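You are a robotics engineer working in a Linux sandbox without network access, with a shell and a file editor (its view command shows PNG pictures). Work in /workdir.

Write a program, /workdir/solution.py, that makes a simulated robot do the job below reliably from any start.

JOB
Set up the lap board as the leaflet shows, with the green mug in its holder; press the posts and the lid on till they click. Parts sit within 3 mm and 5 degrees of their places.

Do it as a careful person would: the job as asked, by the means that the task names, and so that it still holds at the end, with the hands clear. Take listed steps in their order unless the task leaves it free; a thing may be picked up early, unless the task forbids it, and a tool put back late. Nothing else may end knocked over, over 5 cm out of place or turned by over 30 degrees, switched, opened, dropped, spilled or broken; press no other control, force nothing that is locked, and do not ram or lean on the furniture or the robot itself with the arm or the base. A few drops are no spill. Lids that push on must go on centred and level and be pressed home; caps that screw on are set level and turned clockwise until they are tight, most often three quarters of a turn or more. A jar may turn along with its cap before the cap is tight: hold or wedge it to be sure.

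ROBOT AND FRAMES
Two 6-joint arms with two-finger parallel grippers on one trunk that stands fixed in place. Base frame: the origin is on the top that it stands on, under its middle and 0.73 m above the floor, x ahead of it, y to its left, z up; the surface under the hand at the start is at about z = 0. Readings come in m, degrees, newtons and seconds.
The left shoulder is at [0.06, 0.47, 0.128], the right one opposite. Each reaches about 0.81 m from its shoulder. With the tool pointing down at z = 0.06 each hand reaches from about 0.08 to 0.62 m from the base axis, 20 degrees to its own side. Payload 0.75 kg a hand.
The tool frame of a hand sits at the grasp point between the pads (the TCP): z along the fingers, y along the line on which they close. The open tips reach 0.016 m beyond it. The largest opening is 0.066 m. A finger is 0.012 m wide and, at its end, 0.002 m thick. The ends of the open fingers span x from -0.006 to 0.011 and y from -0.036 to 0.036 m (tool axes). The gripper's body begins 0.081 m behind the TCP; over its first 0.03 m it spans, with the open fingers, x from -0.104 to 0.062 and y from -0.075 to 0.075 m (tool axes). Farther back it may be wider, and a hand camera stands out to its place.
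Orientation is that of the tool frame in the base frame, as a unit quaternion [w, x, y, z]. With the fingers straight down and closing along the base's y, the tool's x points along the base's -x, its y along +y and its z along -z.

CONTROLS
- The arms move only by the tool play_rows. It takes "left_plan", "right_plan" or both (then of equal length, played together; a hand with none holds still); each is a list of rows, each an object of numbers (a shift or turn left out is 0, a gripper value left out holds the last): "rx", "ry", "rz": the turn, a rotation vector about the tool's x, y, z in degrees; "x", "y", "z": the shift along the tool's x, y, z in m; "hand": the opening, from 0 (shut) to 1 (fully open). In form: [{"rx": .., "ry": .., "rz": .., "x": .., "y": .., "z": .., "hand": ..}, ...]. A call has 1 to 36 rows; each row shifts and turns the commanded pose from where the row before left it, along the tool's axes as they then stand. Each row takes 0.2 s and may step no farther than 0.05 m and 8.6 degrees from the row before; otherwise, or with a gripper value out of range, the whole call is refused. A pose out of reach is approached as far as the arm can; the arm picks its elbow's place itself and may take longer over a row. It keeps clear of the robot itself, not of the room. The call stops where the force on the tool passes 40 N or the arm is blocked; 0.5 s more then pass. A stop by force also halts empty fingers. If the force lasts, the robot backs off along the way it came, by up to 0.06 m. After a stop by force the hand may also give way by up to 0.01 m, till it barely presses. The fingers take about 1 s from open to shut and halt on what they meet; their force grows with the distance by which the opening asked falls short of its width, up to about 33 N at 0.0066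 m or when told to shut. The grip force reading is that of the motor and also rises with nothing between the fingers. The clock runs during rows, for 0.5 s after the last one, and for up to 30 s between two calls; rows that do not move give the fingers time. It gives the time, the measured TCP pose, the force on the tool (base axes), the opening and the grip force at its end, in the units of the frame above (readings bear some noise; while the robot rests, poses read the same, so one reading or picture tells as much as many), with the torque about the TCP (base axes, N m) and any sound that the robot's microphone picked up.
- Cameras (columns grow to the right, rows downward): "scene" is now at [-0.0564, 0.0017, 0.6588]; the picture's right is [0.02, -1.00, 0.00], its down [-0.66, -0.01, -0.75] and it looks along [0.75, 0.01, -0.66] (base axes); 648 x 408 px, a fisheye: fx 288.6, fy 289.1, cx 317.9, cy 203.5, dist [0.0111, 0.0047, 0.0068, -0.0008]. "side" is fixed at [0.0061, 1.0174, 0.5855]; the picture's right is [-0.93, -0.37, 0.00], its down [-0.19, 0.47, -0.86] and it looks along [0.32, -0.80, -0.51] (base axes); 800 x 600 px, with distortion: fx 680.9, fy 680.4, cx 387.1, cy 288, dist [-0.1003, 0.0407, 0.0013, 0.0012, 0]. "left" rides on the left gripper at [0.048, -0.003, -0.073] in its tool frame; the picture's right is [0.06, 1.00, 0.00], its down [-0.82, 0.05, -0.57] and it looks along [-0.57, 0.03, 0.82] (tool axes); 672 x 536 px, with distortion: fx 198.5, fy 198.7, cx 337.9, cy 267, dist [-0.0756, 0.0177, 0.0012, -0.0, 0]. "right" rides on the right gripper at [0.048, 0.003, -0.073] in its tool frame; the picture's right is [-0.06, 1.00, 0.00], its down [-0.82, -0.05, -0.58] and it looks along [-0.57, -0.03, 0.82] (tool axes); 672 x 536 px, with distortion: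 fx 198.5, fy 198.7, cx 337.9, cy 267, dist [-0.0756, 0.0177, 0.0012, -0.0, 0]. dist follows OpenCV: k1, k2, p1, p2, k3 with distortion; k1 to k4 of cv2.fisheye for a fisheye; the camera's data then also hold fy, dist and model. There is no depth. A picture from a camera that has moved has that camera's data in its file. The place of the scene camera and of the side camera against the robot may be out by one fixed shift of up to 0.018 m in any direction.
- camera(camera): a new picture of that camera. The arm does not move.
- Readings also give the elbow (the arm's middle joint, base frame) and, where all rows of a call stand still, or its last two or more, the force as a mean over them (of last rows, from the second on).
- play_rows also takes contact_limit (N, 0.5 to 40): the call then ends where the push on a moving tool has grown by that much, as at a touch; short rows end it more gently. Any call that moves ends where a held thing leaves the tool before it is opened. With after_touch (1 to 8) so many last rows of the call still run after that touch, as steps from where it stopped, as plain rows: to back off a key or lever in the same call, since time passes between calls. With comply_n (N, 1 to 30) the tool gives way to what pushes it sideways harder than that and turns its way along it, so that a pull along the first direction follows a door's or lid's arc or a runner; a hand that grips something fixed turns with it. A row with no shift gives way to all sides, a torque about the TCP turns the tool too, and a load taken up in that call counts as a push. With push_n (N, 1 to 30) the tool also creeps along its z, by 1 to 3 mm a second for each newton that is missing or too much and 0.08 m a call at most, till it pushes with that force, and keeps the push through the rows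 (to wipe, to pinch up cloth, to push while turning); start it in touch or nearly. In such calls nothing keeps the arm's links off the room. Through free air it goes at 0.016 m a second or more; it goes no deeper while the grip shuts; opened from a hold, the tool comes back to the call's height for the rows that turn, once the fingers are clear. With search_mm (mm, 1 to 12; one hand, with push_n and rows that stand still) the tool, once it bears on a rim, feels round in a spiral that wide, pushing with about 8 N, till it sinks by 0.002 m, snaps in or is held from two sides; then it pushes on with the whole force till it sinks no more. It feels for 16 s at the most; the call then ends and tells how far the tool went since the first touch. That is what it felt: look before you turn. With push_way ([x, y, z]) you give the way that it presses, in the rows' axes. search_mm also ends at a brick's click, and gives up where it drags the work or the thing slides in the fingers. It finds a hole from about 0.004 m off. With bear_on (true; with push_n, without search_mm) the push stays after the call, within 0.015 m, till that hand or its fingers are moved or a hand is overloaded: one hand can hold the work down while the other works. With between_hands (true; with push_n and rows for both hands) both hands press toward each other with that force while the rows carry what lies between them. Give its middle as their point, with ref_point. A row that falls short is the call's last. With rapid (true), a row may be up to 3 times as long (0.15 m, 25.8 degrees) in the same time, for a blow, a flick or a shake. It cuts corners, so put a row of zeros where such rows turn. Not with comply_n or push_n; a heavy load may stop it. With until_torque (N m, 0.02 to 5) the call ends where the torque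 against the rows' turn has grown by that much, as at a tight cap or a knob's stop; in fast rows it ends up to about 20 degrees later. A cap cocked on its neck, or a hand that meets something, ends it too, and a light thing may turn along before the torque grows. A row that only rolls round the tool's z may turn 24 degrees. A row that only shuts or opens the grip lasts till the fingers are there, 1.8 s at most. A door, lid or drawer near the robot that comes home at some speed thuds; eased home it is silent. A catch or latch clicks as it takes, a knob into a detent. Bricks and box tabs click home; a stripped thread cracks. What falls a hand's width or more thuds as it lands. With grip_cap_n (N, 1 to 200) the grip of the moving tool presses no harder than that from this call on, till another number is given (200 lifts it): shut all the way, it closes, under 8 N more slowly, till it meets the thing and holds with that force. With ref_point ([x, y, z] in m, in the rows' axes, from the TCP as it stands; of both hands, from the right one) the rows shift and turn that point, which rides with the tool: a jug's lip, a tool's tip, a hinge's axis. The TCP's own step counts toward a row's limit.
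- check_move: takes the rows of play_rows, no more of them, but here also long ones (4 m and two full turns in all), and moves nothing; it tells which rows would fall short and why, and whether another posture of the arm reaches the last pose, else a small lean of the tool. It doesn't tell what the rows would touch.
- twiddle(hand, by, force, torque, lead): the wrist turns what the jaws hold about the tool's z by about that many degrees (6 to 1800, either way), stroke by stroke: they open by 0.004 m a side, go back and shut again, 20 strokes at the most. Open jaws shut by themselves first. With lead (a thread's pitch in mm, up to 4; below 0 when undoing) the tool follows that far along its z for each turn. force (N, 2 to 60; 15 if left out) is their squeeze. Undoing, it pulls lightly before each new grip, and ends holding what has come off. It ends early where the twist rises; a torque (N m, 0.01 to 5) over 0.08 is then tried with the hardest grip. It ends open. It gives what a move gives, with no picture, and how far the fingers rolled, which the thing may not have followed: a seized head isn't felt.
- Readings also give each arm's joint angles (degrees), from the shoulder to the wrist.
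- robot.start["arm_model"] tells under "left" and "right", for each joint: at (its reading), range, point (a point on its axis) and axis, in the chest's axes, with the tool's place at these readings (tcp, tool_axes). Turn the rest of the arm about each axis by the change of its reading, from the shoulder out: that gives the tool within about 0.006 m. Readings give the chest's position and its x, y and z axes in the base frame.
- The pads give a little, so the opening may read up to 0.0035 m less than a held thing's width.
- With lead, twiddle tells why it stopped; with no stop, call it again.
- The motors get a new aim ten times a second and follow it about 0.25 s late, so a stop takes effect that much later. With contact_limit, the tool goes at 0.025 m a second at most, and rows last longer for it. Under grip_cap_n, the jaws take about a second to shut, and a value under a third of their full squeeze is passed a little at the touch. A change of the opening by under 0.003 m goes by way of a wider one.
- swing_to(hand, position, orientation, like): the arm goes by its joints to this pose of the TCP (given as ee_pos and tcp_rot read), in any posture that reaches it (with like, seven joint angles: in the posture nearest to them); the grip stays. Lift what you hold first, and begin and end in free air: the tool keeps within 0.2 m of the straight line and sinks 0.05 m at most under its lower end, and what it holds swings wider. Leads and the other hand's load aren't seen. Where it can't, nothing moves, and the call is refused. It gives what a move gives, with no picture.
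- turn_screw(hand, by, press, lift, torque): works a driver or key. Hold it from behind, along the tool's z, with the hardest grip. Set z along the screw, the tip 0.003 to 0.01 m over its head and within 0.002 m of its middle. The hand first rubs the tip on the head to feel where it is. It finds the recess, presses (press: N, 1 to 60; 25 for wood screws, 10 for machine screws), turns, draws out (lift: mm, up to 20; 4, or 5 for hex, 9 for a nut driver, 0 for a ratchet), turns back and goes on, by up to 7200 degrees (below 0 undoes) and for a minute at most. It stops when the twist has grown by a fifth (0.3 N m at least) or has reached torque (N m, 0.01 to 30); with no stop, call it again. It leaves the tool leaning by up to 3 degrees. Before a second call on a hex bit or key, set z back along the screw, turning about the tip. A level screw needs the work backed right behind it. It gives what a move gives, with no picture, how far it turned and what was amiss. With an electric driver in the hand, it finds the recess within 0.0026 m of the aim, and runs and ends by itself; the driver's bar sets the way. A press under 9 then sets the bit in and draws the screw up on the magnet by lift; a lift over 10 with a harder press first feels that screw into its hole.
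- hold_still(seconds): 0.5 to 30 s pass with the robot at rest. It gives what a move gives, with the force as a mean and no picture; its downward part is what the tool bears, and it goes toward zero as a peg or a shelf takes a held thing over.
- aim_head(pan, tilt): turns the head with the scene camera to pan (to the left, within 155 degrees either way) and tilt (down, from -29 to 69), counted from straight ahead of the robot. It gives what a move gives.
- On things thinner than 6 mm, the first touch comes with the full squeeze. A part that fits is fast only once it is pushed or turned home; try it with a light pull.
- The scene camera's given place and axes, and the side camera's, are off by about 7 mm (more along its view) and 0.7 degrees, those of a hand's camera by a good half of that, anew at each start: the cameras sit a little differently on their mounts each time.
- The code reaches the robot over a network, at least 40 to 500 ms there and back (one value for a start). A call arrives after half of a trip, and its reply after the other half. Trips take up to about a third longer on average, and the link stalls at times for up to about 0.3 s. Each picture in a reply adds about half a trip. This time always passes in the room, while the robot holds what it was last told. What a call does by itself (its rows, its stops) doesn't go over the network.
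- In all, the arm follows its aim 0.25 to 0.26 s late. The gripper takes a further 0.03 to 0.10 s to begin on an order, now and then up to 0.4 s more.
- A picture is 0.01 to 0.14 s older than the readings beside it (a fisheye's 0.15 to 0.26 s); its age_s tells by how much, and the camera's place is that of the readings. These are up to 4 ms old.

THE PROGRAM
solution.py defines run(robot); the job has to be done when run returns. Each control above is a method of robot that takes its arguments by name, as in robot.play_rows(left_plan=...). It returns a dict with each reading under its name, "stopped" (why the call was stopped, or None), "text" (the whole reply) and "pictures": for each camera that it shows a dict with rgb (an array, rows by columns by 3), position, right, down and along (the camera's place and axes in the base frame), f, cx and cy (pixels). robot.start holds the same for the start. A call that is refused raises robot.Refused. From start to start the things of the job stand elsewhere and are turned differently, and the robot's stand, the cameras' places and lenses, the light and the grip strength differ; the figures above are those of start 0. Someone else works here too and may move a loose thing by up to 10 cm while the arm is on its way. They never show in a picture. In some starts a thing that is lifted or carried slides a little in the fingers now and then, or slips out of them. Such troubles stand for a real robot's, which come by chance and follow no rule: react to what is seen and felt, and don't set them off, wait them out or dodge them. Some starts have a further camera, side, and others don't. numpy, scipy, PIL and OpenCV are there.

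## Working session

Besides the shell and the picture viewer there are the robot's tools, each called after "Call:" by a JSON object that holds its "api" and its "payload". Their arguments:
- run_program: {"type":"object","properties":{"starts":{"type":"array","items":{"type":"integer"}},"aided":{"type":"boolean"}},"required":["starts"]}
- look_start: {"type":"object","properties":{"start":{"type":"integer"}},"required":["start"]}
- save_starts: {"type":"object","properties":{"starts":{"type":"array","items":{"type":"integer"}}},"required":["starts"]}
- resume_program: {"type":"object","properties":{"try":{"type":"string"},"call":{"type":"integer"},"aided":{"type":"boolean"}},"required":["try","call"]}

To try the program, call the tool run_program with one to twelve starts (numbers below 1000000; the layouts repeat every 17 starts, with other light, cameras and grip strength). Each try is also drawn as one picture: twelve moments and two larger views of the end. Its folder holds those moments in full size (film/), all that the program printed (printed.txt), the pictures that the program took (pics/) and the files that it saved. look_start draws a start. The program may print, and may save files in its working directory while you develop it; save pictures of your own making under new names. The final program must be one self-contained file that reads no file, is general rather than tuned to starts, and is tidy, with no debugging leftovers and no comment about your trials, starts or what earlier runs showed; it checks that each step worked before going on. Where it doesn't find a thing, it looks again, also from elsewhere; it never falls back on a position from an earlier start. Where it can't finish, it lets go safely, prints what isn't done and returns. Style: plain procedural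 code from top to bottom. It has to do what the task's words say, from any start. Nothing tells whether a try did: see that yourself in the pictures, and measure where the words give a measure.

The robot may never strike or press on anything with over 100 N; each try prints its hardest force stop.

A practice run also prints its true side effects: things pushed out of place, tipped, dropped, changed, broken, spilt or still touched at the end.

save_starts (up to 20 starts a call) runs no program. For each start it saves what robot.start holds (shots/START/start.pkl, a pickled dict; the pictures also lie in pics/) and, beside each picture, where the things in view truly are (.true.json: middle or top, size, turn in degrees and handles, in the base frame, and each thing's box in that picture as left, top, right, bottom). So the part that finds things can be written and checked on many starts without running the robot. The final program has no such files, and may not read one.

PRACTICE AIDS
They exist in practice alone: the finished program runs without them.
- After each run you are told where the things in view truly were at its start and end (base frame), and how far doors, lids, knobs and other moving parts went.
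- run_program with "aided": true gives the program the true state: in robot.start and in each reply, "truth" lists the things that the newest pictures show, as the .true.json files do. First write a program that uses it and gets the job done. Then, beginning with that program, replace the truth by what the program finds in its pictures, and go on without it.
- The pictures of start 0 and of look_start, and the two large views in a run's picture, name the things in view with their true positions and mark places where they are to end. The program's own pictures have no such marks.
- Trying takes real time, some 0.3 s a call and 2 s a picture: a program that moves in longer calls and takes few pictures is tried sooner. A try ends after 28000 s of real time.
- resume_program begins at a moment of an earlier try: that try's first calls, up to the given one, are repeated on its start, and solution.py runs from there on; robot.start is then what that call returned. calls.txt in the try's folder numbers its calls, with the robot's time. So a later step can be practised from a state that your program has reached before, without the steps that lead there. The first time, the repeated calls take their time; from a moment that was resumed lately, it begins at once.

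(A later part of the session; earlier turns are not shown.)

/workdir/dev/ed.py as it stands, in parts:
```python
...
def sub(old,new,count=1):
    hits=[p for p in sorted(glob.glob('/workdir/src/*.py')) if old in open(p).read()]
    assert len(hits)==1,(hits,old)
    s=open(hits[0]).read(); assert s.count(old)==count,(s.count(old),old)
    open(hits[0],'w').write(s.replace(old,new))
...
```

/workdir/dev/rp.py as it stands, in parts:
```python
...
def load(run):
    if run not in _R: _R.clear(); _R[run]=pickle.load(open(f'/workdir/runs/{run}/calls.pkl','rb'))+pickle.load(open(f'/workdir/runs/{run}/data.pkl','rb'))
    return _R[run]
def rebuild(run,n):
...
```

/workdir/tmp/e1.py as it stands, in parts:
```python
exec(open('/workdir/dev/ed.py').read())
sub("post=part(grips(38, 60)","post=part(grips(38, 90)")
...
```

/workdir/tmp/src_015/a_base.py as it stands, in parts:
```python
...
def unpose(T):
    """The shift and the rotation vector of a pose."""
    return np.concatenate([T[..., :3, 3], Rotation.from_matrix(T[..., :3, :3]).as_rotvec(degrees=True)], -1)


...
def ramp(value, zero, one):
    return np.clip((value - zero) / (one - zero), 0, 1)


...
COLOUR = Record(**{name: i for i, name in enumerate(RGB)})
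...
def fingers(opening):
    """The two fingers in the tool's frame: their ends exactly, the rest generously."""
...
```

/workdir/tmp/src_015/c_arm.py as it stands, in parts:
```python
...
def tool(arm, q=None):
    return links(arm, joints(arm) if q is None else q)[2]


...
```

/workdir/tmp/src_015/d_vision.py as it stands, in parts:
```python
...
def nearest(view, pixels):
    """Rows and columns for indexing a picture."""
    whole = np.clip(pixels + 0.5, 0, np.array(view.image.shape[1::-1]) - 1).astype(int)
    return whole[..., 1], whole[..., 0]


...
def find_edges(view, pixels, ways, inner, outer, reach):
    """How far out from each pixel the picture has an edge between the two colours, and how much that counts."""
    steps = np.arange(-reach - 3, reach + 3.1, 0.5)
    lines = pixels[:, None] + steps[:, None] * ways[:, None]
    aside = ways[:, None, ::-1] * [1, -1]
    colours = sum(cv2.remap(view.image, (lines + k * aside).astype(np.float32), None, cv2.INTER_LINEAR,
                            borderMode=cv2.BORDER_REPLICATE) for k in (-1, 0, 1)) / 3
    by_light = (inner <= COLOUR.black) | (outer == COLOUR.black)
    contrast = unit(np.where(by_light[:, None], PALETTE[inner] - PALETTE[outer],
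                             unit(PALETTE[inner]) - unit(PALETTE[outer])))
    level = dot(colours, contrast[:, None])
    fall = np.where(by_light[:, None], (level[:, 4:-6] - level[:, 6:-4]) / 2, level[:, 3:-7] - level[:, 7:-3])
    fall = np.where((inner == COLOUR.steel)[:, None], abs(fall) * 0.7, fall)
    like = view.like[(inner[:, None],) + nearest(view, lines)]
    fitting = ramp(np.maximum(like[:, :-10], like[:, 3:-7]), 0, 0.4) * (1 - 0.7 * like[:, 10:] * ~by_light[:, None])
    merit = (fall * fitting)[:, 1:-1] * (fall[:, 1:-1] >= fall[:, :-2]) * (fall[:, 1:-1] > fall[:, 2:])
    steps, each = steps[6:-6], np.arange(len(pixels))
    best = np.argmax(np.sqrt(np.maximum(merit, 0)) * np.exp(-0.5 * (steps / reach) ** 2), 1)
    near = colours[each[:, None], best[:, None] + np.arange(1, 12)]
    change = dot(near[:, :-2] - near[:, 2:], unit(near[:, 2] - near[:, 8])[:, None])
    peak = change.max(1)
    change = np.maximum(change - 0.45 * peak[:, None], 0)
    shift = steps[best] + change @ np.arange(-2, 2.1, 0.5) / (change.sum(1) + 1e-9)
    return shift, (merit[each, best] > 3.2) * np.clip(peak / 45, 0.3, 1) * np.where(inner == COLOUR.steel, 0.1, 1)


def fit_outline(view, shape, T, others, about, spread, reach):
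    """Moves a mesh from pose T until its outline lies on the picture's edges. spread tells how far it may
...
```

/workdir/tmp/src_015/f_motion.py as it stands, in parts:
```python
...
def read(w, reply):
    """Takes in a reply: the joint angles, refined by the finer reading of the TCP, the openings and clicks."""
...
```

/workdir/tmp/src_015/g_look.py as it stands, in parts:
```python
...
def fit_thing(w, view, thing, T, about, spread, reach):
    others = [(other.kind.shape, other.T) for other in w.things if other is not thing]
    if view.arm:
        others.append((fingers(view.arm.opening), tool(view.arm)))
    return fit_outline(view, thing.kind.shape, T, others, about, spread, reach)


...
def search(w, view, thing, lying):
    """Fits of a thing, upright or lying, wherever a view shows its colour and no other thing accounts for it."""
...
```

View /workdir/tmp/a.png

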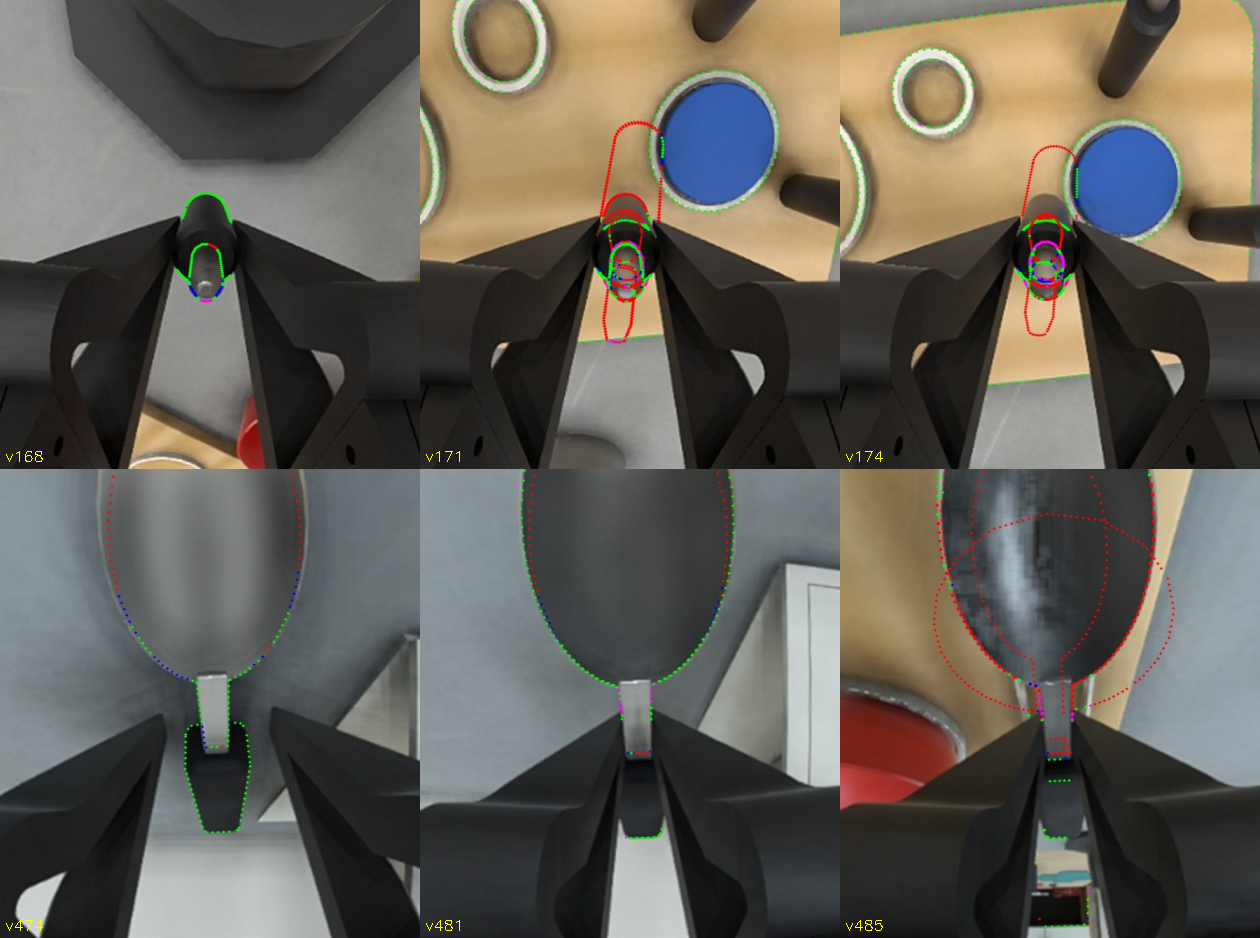

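```bash
cd /workdir && export OMP_NUM_THREADS=1 OPENBLAS_NUM_THREADS=1; python - <<'EOF'
exec(open('dev/ed.py').read())
sub("""    fall = np.where((inner == COLOUR.steel)[:, None], abs(fall) * 0.7, fall)
    like = view.like[(inner[:, None],) + nearest(view, lines)]
    fitting = ramp(np.maximum(like[:, :-10], like[:, 3:-7]), 0, 0.4) * (1 - 0.7 * like[:, 10:] * ~by_light[:, None])
""","""    like = view.like[(inner[:, None],) + nearest(view, lines)]
    fitting = ramp(np.maximum(like[:, :-10], like[:, 3:-7]), 0, 0.4) * (1 - 0.7 * like[:, 10:] * ~by_light[:, None])
    # Steel mirrors any colour, and black plastic that is seen at a glance mirrors some of what lies behind it.
    steel, black, value = inner == COLOUR.steel, inner == COLOUR.black, colours.max(-1) + 1
    fall[steel] = 0.35 * norm(colours[steel, 4:-6] - colours[steel, 6:-4], axis=-1)
    fitting[black] = np.maximum(fitting, ramp(value[:, :-10] / value[:, 10:], 0.85, 0.55))[black]
""")
sub("np.where(inner == COLOUR.steel, 0.1, 1)\n","np.where(steel, 0.1, 1)\n")
EOF
cat > tmp/t32.py <<'EOF'
# replays the recorded fits of black things with the old and the new edge finder
exec(open('dev/rp.py').read())
import re,os
new=find_edges
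s=open('tmp/src_015/d_vision.py').read(); exec(re.search(r'^def find_edges.*?(?=^def )',s,re.S|re.M).group(0)); old=find_edges
K={'thick-handled spoon':'spoon','holder post':'post'}
out=[]
for run in sys.argv[2:]:
    start,calls,moves,views=load(run)
    for v in views:
        fs=[f for f in v.get('fits',[]) if f[0] in('post','spoon','fingers')]
        if not fs: continue
        w,arm,view,_=rebuild(run,v['n']); done=set()
        for name,T,about,spread,reach,fT,share in fs:
            if name=='fingers': th=None
            else:
                th=min([t for t in w.things if t.name==name],key=lambda t:norm(t.T[:3,3]-T[:3,3]))
                if arm and arm.held and arm.held.name==name and norm(T[:3,3]-(tool(arm)@arm.hold)[:3,3])<30: th=arm.held
            if id(th) in done: continue
            done.add(id(th)); r=[]
            for find_edges in (old,new):
                f=fit_thing(w,view,th,T,about,spread,reach) if th else fit_outline(view,fingers(arm.opening),T,[],about,spread,reach)
                r.append((f.share,f.count,unpose(inv(about)@f.T@inv(T)@about)))
            out.append((run,v['n'],v['arm'],name,bool(arm and th and th is arm.held),r))
pickle.dump(out,open(sys.argv[1],'wb'))
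EOF
(python tmp/t32.py tmp/r1.pkl $(ls runs | grep -E "^011") & python tmp/t32.py tmp/r2.pkl $(ls runs | grep -E "^01[346]"); wait) 2>&1 | tail; cat > tmp/t33.py <<'EOF'
import pickle,numpy as np
np.set_printoptions(suppress=True,precision=2,linewidth=200)
o=pickle.load(open('tmp/r1.pkl','rb'))+pickle.load(open('tmp/r2.pkl','rb'))
for name in('post','spoon','fingers'):
  for kind,sel in(('held',lambda x:x[4]),('hand',lambda x:x[2] and not x[4]),('scene',lambda x:not x[2])):
    xs=[x for x in o if x[3]==name and sel(x) and x[5][0][1]>15]
    if not xs: continue
    sh=np.array([[r[0] for r in x[5]] for x in xs]); d=np.array([x[5][1][2]-x[5][0][2] for x in xs])
    print(name,kind,len(xs),'share old',np.percentile(sh[:,0],[1,5,25,50]),'new',np.percentile(sh[:,1],[1,5,25,50]),'diff mean',d[sh[:,0]>.8].mean(0),'sd',d[sh[:,0]>.8].std(0))
    for x,s,e in zip(xs,sh,d):
        if abs(s[0]-s[1])>.2 or (abs(e[:3]).max()>2 and s.max()>.7): print('    ',x[:3],s,int(x[5][0][1]),x[5][0][2],x[5][1][2])
EOF
python tmp/t33.py
```

```text
post held 235 share old [0.02 0.38 0.83 0.95] new [0.02 0.42 0.95 0.97] diff mean [ 0.01  0.   -0.    0.   -0.02 -0.  ] sd [0.04 0.01 0.01 0.02 0.18 0.01]
     ('011_start15', 100, 'right') [0.78 0.98] 64 [ 0.14  0.07 -0.    0.15 -0.18 -0.07] [ 0.15  0.06 -0.    0.11 -0.22 -0.05]
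     ('011_start21', 99, 'left') [0.7  0.99] 69 [-0.02  0.03 -0.   -0.03  0.1   0.02] [-0.    0.01 -0.    0.02  0.07  0.03]
     ('011_start21', 103, 'left') [0.73 0.99] 71 [ 0.01 -0.   -0.    0.03 -0.01 -0.01] [ 0.01 -0.01 -0.    0.05 -0.01 -0.01]
     ('011_start21', 129, 'left') [0.68 0.97] 57 [ 0.04 -0.03  0.   -0.03 -0.09  0.01] [ 0.05 -0.03  0.   -0.04 -0.11 -0.01]
     ('011_start21', 132, 'left') [0.64 0.96] 66 [-0.04 -0.03  0.   -0.02  0.18  0.01] [-0.05 -0.01  0.   -0.02  0.19 -0.02]
     ('011_start21', 158, 'left') [0.48 0.95] 64 [-0.03  0.02  0.    0.02  0.08  0.  ] [-0.03  0.01  0.    0.03  0.12 -0.01]
     ('011_start21', 164, 'left') [0.5  0.96] 63 [ 0.02 -0.   -0.    0.08 -0.04 -0.04] [ 0.04  0.01 -0.    0.03 -0.01 -0.02]
     ('011_start21', 167, 'left') [0.49 0.95] 64 [ 0.01  0.02 -0.   -0.03  0.02  0.01] [ 0.01  0.   -0.   -0.04  0.07  0.  ]
     ('011_start21', 173, 'left') [0.53 0.95] 64 [ 0.03 -0.03 -0.    0.08 -0.12 -0.04] [ 0.04 -0.01 -0.    0.02 -0.09 -0.01]
     ('011_start21', 176, 'left') [0.56 0.96] 64 [ 0.    0.02 -0.   -0.03  0.05  0.01] [-0.    0.01 -0.   -0.05  0.08  0.01]
     ('011_start29', 100, 'left') [0.51 0.93] 68 [ 0.09  0.   -0.    0.01  0.11 -0.  ] [ 0.07 -0.01  0.    0.05  0.14 -0.02]
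     ('011_start29', 103, 'left') [0.46 0.96] 68 [-0.02 -0.    0.    0.02 -0.07 -0.01] [-0.03 -0.03  0.    0.06 -0.03 -0.03]
     ('011_start29', 130, 'left') [0.58 0.96] 63 [-0.01 -0.03 -0.    0.01  0.17  0.03] [ 0.01 -0.03 -0.    0.03  0.06  0.04]
     ('011_start29', 134, 'left') [0.6  0.96] 59 [ 0.   -0.01 -0.    0.01 -0.04 -0.01] [ 0.02 -0.01  0.    0.   -0.06 -0.02]
     ('011_start29', 162, 'left') [0.57 0.96] 68 [ 0.05 -0.02 -0.    0.01  0.14 -0.  ] [ 0.06 -0.02 -0.    0.01  0.09  0.04]
     ('011_start29', 166, 'left') [0.59 0.97] 70 [-0.02  0.    0.   -0.01 -0.08  0.03] [ 0.01 -0.01 -0.   -0.   -0.13  0.07]
     ('011_start30', 100, 'right') [0.71 0.98] 68 [ 0.03  0.01 -0.    0.07  0.08 -0.07] [ 0.06  0.02 -0.    0.02 -0.05 -0.05]
     ('011_start30', 104, 'right') [0.69 0.98] 68 [ 0.04  0.02 -0.    0.06  0.06 -0.02] [ 0.04  0.01 -0.    0.02  0.02  0.01]
     ('011_start39', 103, 'left') [0.68 0.92] 66 [-0.01  0.01 -0.    0.02  0.21 -0.02] [ 0.   -0.01 -0.    0.01  0.16 -0.02]
     ('011_start39', 136, 'left') [0.71 0.94] 70 [ 0.48 -0.07  0.   -0.15 -0.33  0.07] [ 0.48 -0.07  0.   -0.16 -0.3   0.07]
     ('011_start51', 125, 'left') [0.59 0.97] 69 [ 0.05  0.07 -0.   -0.03 -0.05  0.02] [ 0.07  0.04 -0.    0.03 -0.12 -0.02]
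     ('011_start51', 129, 'left') [0.62 0.96] 67 [ 0.01 -0.02 -0.    0.07  0.05 -0.  ] [ 0.03 -0.04 -0.    0.07  0.01 -0.04]
     ('013_start41', 106, 'right') [0.66 0.97] 67 [ 0.31  0.05  0.    0.09 -0.28 -0.06] [ 0.33  0.04  0.    0.12 -0.33 -0.04]
     ('013_start41', 109, 'right') [0.72 0.97] 66 [-0.02  0.01  0.    0.02  0.01 -0.02] [-0.    0.01  0.    0.02 -0.03  0.  ]
     ('013_start51', 125, 'left') [0.61 0.97] 68 [ 0.06  0.06 -0.   -0.05  0.02  0.04] [ 0.08  0.03 -0.    0.02 -0.05 -0.01]
     ('013_start51', 129, 'left') [0.63 0.96] 68 [ 0.02 -0.01 -0.    0.03 -0.   -0.  ] [ 0.03 -0.02 -0.    0.07 -0.02 -0.03]
     ('013_start51', 238, 'left') [0.64 0.92] 71 [-0.23  0.03 -0.15 -0.3   1.24 -0.1 ] [-0.54 -0.08 -0.17  0.04 -0.14  0.04]
     ('016_start103', 171, 'left') [0.42 0.98] 57 [-0.09  0.01 -0.    0.02  0.14  0.  ] [-0.09  0.01 -0.    0.04  0.06  0.01]
post hand 188 share old [0.8  0.87 0.95 0.97] new [0.81 0.87 0.96 0.98] diff mean [ 0.    0.    0.01  0.   -0.    0.02] sd [0.03 0.01 0.06 0.   0.01 0.26]
post scene 614 share old [0.08 0.88 0.94 0.98] new [0.1  0.93 0.95 0.99] diff mean [ 0.01  0.    0.   -0.    0.   -0.01] sd [0.15 0.04 0.03 0.   0.   0.21]
spoon held 75 share old [0.49 0.63 0.82 0.88] new [0.65 0.73 0.88 0.9 ] diff mean [ 0.01  0.   -0.    0.   -0.02  0.  ] sd [0.04 0.02 0.   0.03 0.05 0.03]
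     ('014_start35', 505, 'right') [0.58 0.88] 23 [ 0.04 -0.01 -0.    0.15  0.06 -0.01] [-0.08  0.03 -0.    0.21  0.14 -0.03]
     ('014_start35', 509, 'right') [0.55 0.9 ] 23 [ 0.12 -0.37  0.   -0.11 -0.05 -0.2 ] [-0.07  0.04 -0.    0.1   0.07 -0.05]
     ('014_start35', 517, 'right') [0.67 0.93] 24 [-0.28  0.02 -0.    0.03  0.2  -0.06] [-0.09  0.4  -0.    0.2   0.11  0.12]
     ('016_start103', 485, 'right') [0.32 0.89] 19 [-0.07  0.4  -0.   -0.27  0.01 -0.18] [-0.13  0.34 -0.   -0.21  0.1  -0.19]
spoon hand 79 share old [0.67 0.74 0.85 0.93] new [0.66 0.73 0.85 0.93] diff mean [ 0.   -0.02  0.    0.    0.   -0.02] sd [0.04 0.17 0.01 0.   0.02 0.23]
     ('011_start15', 459, 'right') [0.9  0.61] 63 [-0.96  0.34  0.08  0.01 -0.04  0.02] [-0.79 -0.81  0.12  0.01  0.09  0.46]
spoon scene 318 share old [0.95 0.96 1.   1.  ] new [0.96 0.96 1.   1.  ] diff mean [-0.  0.  0. -0.  0. -0.] sd [0.   0.01 0.   0.   0.   0.  ]
fingers hand 276 share old [0.83 0.87 0.96 0.98] new [0.83 0.87 0.96 0.98] diff mean [ 0.  0. -0.  0.  0.  0.] sd [0. 0. 0. 0. 0. 0.]
```

```bash
cd /workdir && export OMP_NUM_THREADS=1 OPENBLAS_NUM_THREADS=1; cat dev/dbg.py; cat > tmp/t34.py <<'EOF'
exec(open('dev/rp.py').read())
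ims=[]
for a in sys.argv[2:]:
    run,n=a.split(':'); n=int(n)
    w,arm,view,v=rebuild(run,n)
    name,T,about,spread,reach,fT,share=[f for f in v['fits'] if f[0]==sys.argv[1]][0]
    th=arm.held if arm and arm.held and arm.held.name==name else min([t for t in w.things if t.name==name],key=lambda t:norm(t.T[:3,3]-T[:3,3]))
    f=fit_thing(w,view,th,T,about,spread,reach)
    im=cv2.resize(np.ascontiguousarray(view.lens['rgb'][...,::-1]),None,fx=2,fy=2,interpolation=cv2.INTER_CUBIC)
    for u,wt,m in zip(*view.shown): cv2.circle(im,tuple(np.round(((u+.5)*2-.5)*16).astype(int).tolist()),20,(0,0,255) if wt==0 else (0,255,0) if abs(m)<1.2 else (255,0,0) if m>0 else (255,0,255),-1,cv2.LINE_AA,4)
    im=im[60:860,400:950].copy(); cv2.putText(im,'%s %.2f'%(a,f.share),(5,20),0,.6,(0,255,255),1); ims.append(im)
while len(ims)%3: ims.append(ims[0]*0)
cv2.imwrite('tmp/a.png',np.vstack([np.hstack(ims[i:i+3]) for i in range(0,len(ims),3)]))
EOF
python - <<'EOF'
import pickle
o=pickle.load(open('/workdir/tmp/r1.pkl','rb'))+pickle.load(open('/workdir/tmp/r2.pkl','rb'))
print([(f'{x[0]}:{x[1]}',x[4],round(float(x[5][1][0]),2)) for x in o if x[3]=='spoon' and x[5][1][1]>15 and x[5][1][0]<.77])
EOF
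python tmp/t34.py spoon 011_start15:459
```

```text
import json, pickle, sys, time
KIND={'lap board':'board','holder ring':'ring','grip pad':'pad','trial mug':'mug','long straw':'straw','scoop bowl':'bowl','pill cup':'cup','thick-handled spoon':'spoon','holder post':'post','mug lid':'lid','straw block':'block','leaflet':'leaflet'}
def true_pose(t):
    k=KIND[t['name']];c=np.array(t['centre'])*1000
    T=pose(c[0],c[1],t['foot_top_z'][0]*1000,rz=t['yaw'])
    if k=='ring': T=T@pose(y=-10.6)
    if k=='spoon': T=T@pose(x=-44)
    if k=='leaflet': T=T@pose(rz=90)@pose(x=-96)
    return k,T
def draw_fits(view,fits,scale=2):
    im=cv2.resize(np.ascontiguousarray(view.lens['rgb'][...,::-1]),None,fx=scale,fy=scale,interpolation=cv2.INTER_CUBIC)
    for f in fits:
        if not hasattr(f,'shown'): continue
        for u,w,m in zip(*f.shown):
            cv2.circle(im,tuple(np.round(((u+.5)*scale-.5)*16).astype(int).tolist()),16,(0,0,255) if w==0 else (0,255,0) if abs(m)<.6 else (255,0,0) if m>0 else (255,0,255),-1,cv2.LINE_AA,4)
    return im
[('011_start14:463', True, 0.69), ('011_start15:459', False, 0.61), ('011_start29:486', True, 0.68), ('014_start35:501', True, 0.66), ('014_start40:452', False, 0.68), ('014_start40:514', False, 0.71), ('014_start43:512', False, 0.73), ('016_start103:481', True, 0.63), ('016_start103:544', False, 0.72), ('016_start109:488', True, 0.75)]
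```

View /workdir/tmp/a.png

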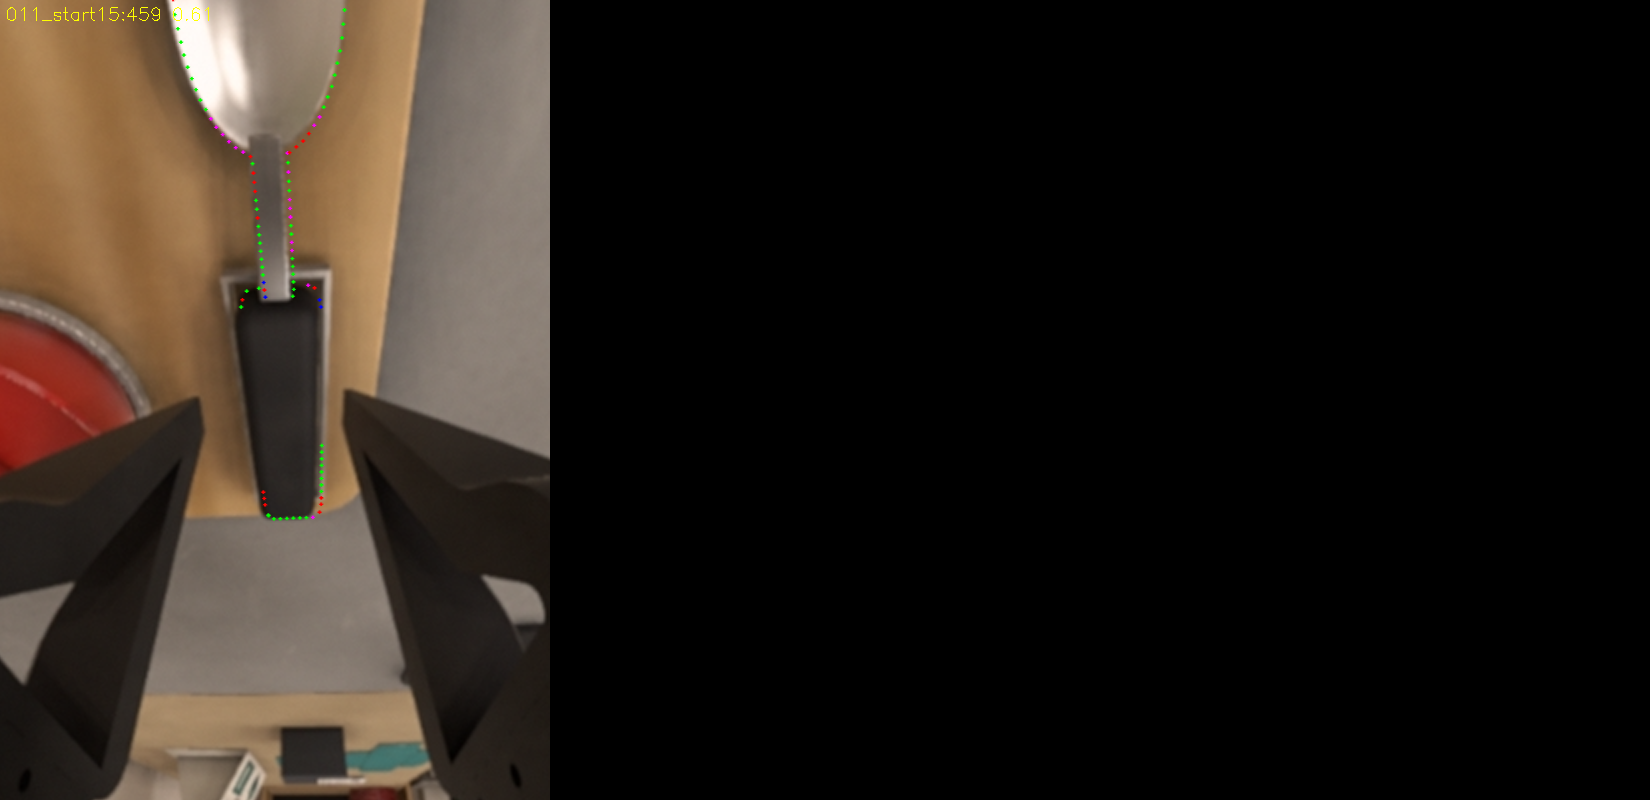

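```bash
cd /workdir && cat > dev/weak.py <<'EOF'
# first fits of a view whose share is low although the thing was about where it was expected
import re,sys,glob,numpy as np,collections
np.set_printoptions(suppress=True,precision=2,linewidth=200)
S=collections.defaultdict(list)
for d in sorted(sum([glob.glob(f'/workdir/runs/{p}*') for p in sys.argv[2:]],[])):
    try: L=open(d+'/log.txt').read().splitlines()
    except: continue
    ph=''
    for l in L:
        m=re.match(r'\[(\d+) \d+\] ([A-Z_]{4,}) ?(\S*)',l)
        if m:
            if m[2]=='LOOK': cam=m[3]; seen=set()
            else: ph=m[2]
        m=re.match(r'\[(\d+) \d+\]   fit (\w+) share (\S+) n (\d+) moved \[(.*?)\] ERR \[(.*?)\] yaw (\S+) tilt (\S+)/(\S+)',l)
        if m and m[2] not in seen:
            seen.add(m[2]); e=np.array(m[6].split(),float)
            if np.linalg.norm(e)<7 and int(m[4])>15 and abs(float(m[8])-float(m[9]))<3:
                S[m[2],'scene' if cam=='scene' else 'hand'].append((float(m[3]),d.split('/')[-1]+':'+m[1],ph,int(m[4])))
for k,v in sorted(S.items()):
    v.sort(); print(k,len(v),np.percentile([x[0] for x in v],[1,5,25,50]),' '.join('%s(%s %.2f n%d)'%(x[1],x[2][:4].lower(),x[0],x[3]) for x in v[:7] if x[0]<float(sys.argv[1])))
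EOF
python dev/weak.py 0.72 010 011 012 013 014 016
```

```text
('block', 'hand') 89 [0.53 0.8  0.93 0.97] 010_start8:424(appr 0.00 n20) 014_start35:245(appr 0.60 n55) 013_start35:322(appr 0.68 n57) 010_start7:397(appr 0.71 n35)
('block', 'scene') 447 [0.87 0.89 0.96 0.98] 
('board', 'hand') 1295 [0.68 0.8  0.95 0.98] 011_start29:486(cent 0.52 n138) 012_start51:351(text 0.56 n25) 016_start111:457(cent 0.57 n154) 012_start37:672(cent 0.59 n138) 010_start8:447(cent 0.61 n143) 010_start8:441(plac 0.62 n130) 016_start103:532(plac 0.63 n180)
('board', 'scene') 473 [0.77 0.82 0.9  0.93] 
('bowl', 'hand') 233 [0.65 0.67 0.78 0.91] 011_start21:426(cent 0.59 n118) 011_start30:405(plac 0.64 n123) 010_start18:531(text 0.65 n127) 011_start21:399(plac 0.65 n122) 016_start111:409(plac 0.65 n126) 010_start18:499(text 0.66 n130) 010_start18:511(text 0.66 n134)
('bowl', 'scene') 411 [0.94 0.95 0.98 0.98] 
('cup', 'hand') 181 [0.73 0.79 0.89 0.93] 010_start18:432(text 0.41 n200) 014_start35:444(cent 0.71 n117)
('cup', 'scene') 410 [0.9  0.95 1.   1.  ] 
('lid', 'hand') 211 [0.62 0.8  0.91 1.  ] 010_start22:291(plac 0.60 n95) 010_start8:290(plac 0.62 n71) 011_start39:312(plac 0.62 n94) 011_start39:305(appr 0.63 n98) 010_start22:294(plac 0.65 n88) 012_start36:395(appr 0.65 n46) 011_start39:308(plac 0.68 n107)
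('lid', 'scene') 447 [0.97 0.97 1.   1.  ] 
('mug', 'hand') 279 [0.17 0.74 0.84 0.89] 012_start36:357(appr 0.01 n126) 012_start35:387(appr 0.02 n135) 012_start36:371(appr 0.02 n129) 012_start35:429(appr 0.21 n135) 010_start8:55(appr 0.56 n45) 010_start22:246(appr 0.65 n127) 010_start22:250(appr 0.68 n114)
('mug', 'scene') 280 [0.65 0.76 0.89 0.93] 016_start111:424(surv 0.62 n16) 016_start111:464(surv 0.62 n16) 016_start111:315(surv 0.65 n17) 016_start111:355(surv 0.65 n17) 016_start111:388(surv 0.65 n17) 010_start8:350(surv 0.69 n16) 011_start11:313(surv 0.69 n16)
('pad', 'hand') 233 [0.77 0.84 0.96 0.99] 
('pad', 'scene') 23 [1. 1. 1. 1.] 
('post', 'hand') 501 [0.5  0.68 0.9  0.96] 016_start103:171(plac 0.42 n57) 012_start35:224(plac 0.44 n58) 011_start29:103(plac 0.46 n68) 011_start21:158(plac 0.48 n64) 011_start21:167(plac 0.49 n64) 011_start21:164(plac 0.50 n63) 011_start29:100(plac 0.51 n68)
('post', 'scene') 214 [0.75 0.9  0.97 0.99] 010_start10:441(surv 0.71 n18)
('ring', 'hand') 120 [0.59 0.83 0.92 0.95] 010_start18:223(text 0.34 n196) 011_start29:184(appr 0.56 n94)
('ring', 'scene') 251 [0.83 0.86 0.9  0.93] 
('spoon', 'hand') 240 [0.57 0.67 0.84 0.9 ] 016_start103:485(plac 0.32 n19) 014_start35:509(plac 0.55 n23) 010_start18:557(text 0.56 n24) 014_start35:505(plac 0.58 n23) 010_start18:562(text 0.59 n25) 012_start36:423(appr 0.62 n22) 011_start29:486(cent 0.63 n32)
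('spoon', 'scene') 435 [0.89 0.94 0.99 1.  ] 
('straw', 'hand') 171 [0.82 0.86 0.94 0.97] 014_start43:55(appr 0.00 n21)
('straw', 'scene') 362 [0.52 0.73 0.88 0.92] 016_start111:424(surv 0.50 n24) 011_start26:348(surv 0.52 n25) 011_start26:384(surv 0.52 n25) 011_start26:419(surv 0.52 n25) 011_start26:459(surv 0.52 n25) 016_start111:355(surv 0.54 n24) 016_start111:388(surv 0.54 n24)
```

```bash
cd /workdir && export OMP_NUM_THREADS=1 OPENBLAS_NUM_THREADS=1; cat > tmp/t34.py <<'EOF'
exec(open('dev/rp.py').read())
ims=[]
for a in sys.argv[1:]:
    nm,run,n=a.split(':'); n=int(n)
    w,arm,view,v=rebuild(run,n)
    name,T,about,spread,reach,fT,share=[f for f in v['fits'] if f[0]==nm][0]
    th=arm.held if arm and arm.held and arm.held.name==name else min([t for t in w.things if t.name==name],key=lambda t:norm(t.T[:3,3]-T[:3,3]))
    if arm and arm.held: arm.held.T=tool(arm)@arm.hold
    f=fit_thing(w,view,th,T,about,spread,reach)
    im=cv2.resize(np.ascontiguousarray(view.lens['rgb'][...,::-1]),None,fx=2,fy=2,interpolation=cv2.INTER_CUBIC)
    for u,wt,m in zip(*view.shown): cv2.circle(im,tuple(np.round(((u+.5)*2-.5)*16).astype(int).tolist()),34,(0,0,255) if wt==0 else (0,255,0) if abs(m)<1.2 else (255,0,0) if m>0 else (255,0,255),-1,cv2.LINE_AA,4)
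    im=cv2.resize(im[0:900,150:1200],None,fx=.55,fy=.55,interpolation=cv2.INTER_AREA); cv2.putText(im,'%s %.2f'%(a,f.share),(5,20),0,.6,(0,255,255),1); ims.append(im)
while len(ims)%3: ims.append(ims[0]*0)
cv2.imwrite('tmp/a.png',np.vstack([np.hstack(ims[i:i+3]) for i in range(0,len(ims),3)]))
EOF
python tmp/t34.py board:011_start29:486 board:016_start111:457 bowl:011_start21:426 lid:011_start39:312 lid:011_start39:305 lid:010_start22:291
```

```text
(no output)
```

View /workdir/tmp/a.png

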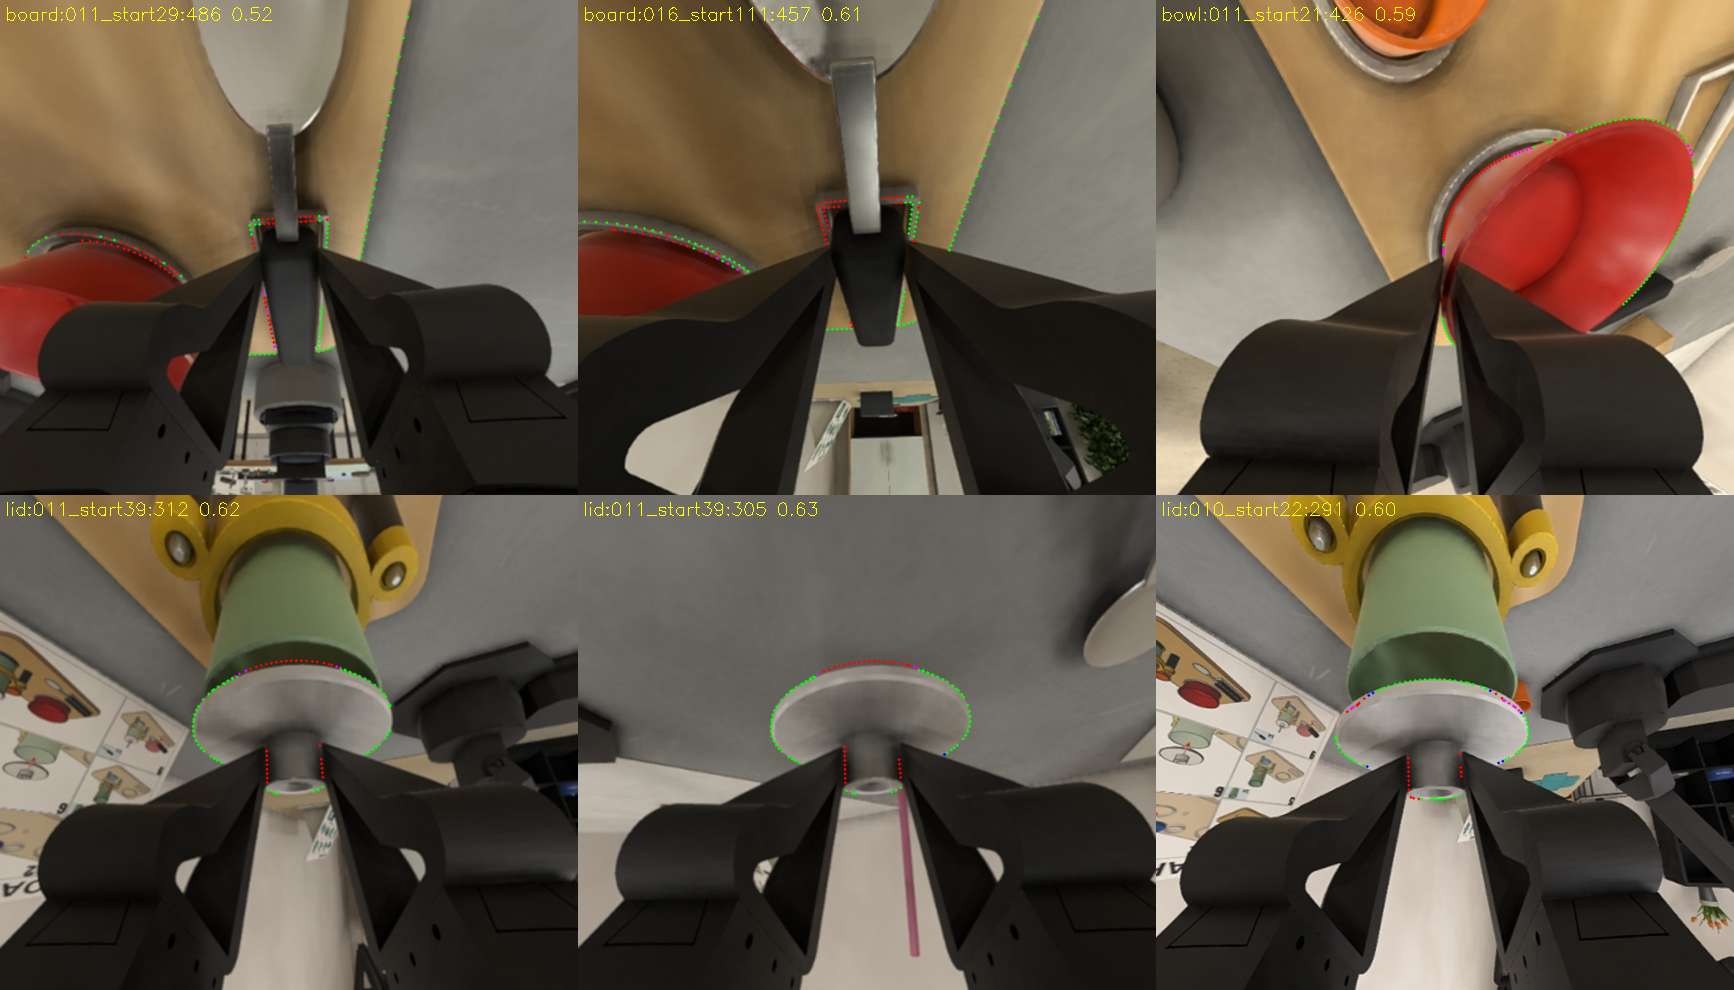

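```bash
cd /workdir && export OMP_NUM_THREADS=1 OPENBLAS_NUM_THREADS=1; sed -e 's/im=cv2.resize(im\[0:900,150:1200\],None,fx=.55,fy=.55,interpolation=cv2.INTER_AREA)/im=im[200:620,440:1000].copy()/' -e 's/,34,(0,0,255)/,18,(0,0,255)/' tmp/t34.py > tmp/t35.py; python tmp/t35.py bowl:011_start21:426 bowl:011_start30:405 bowl:016_start111:409 lid:011_start39:312 lid:011_start39:305 lid:010_start8:290
```

```text
(no output)
```

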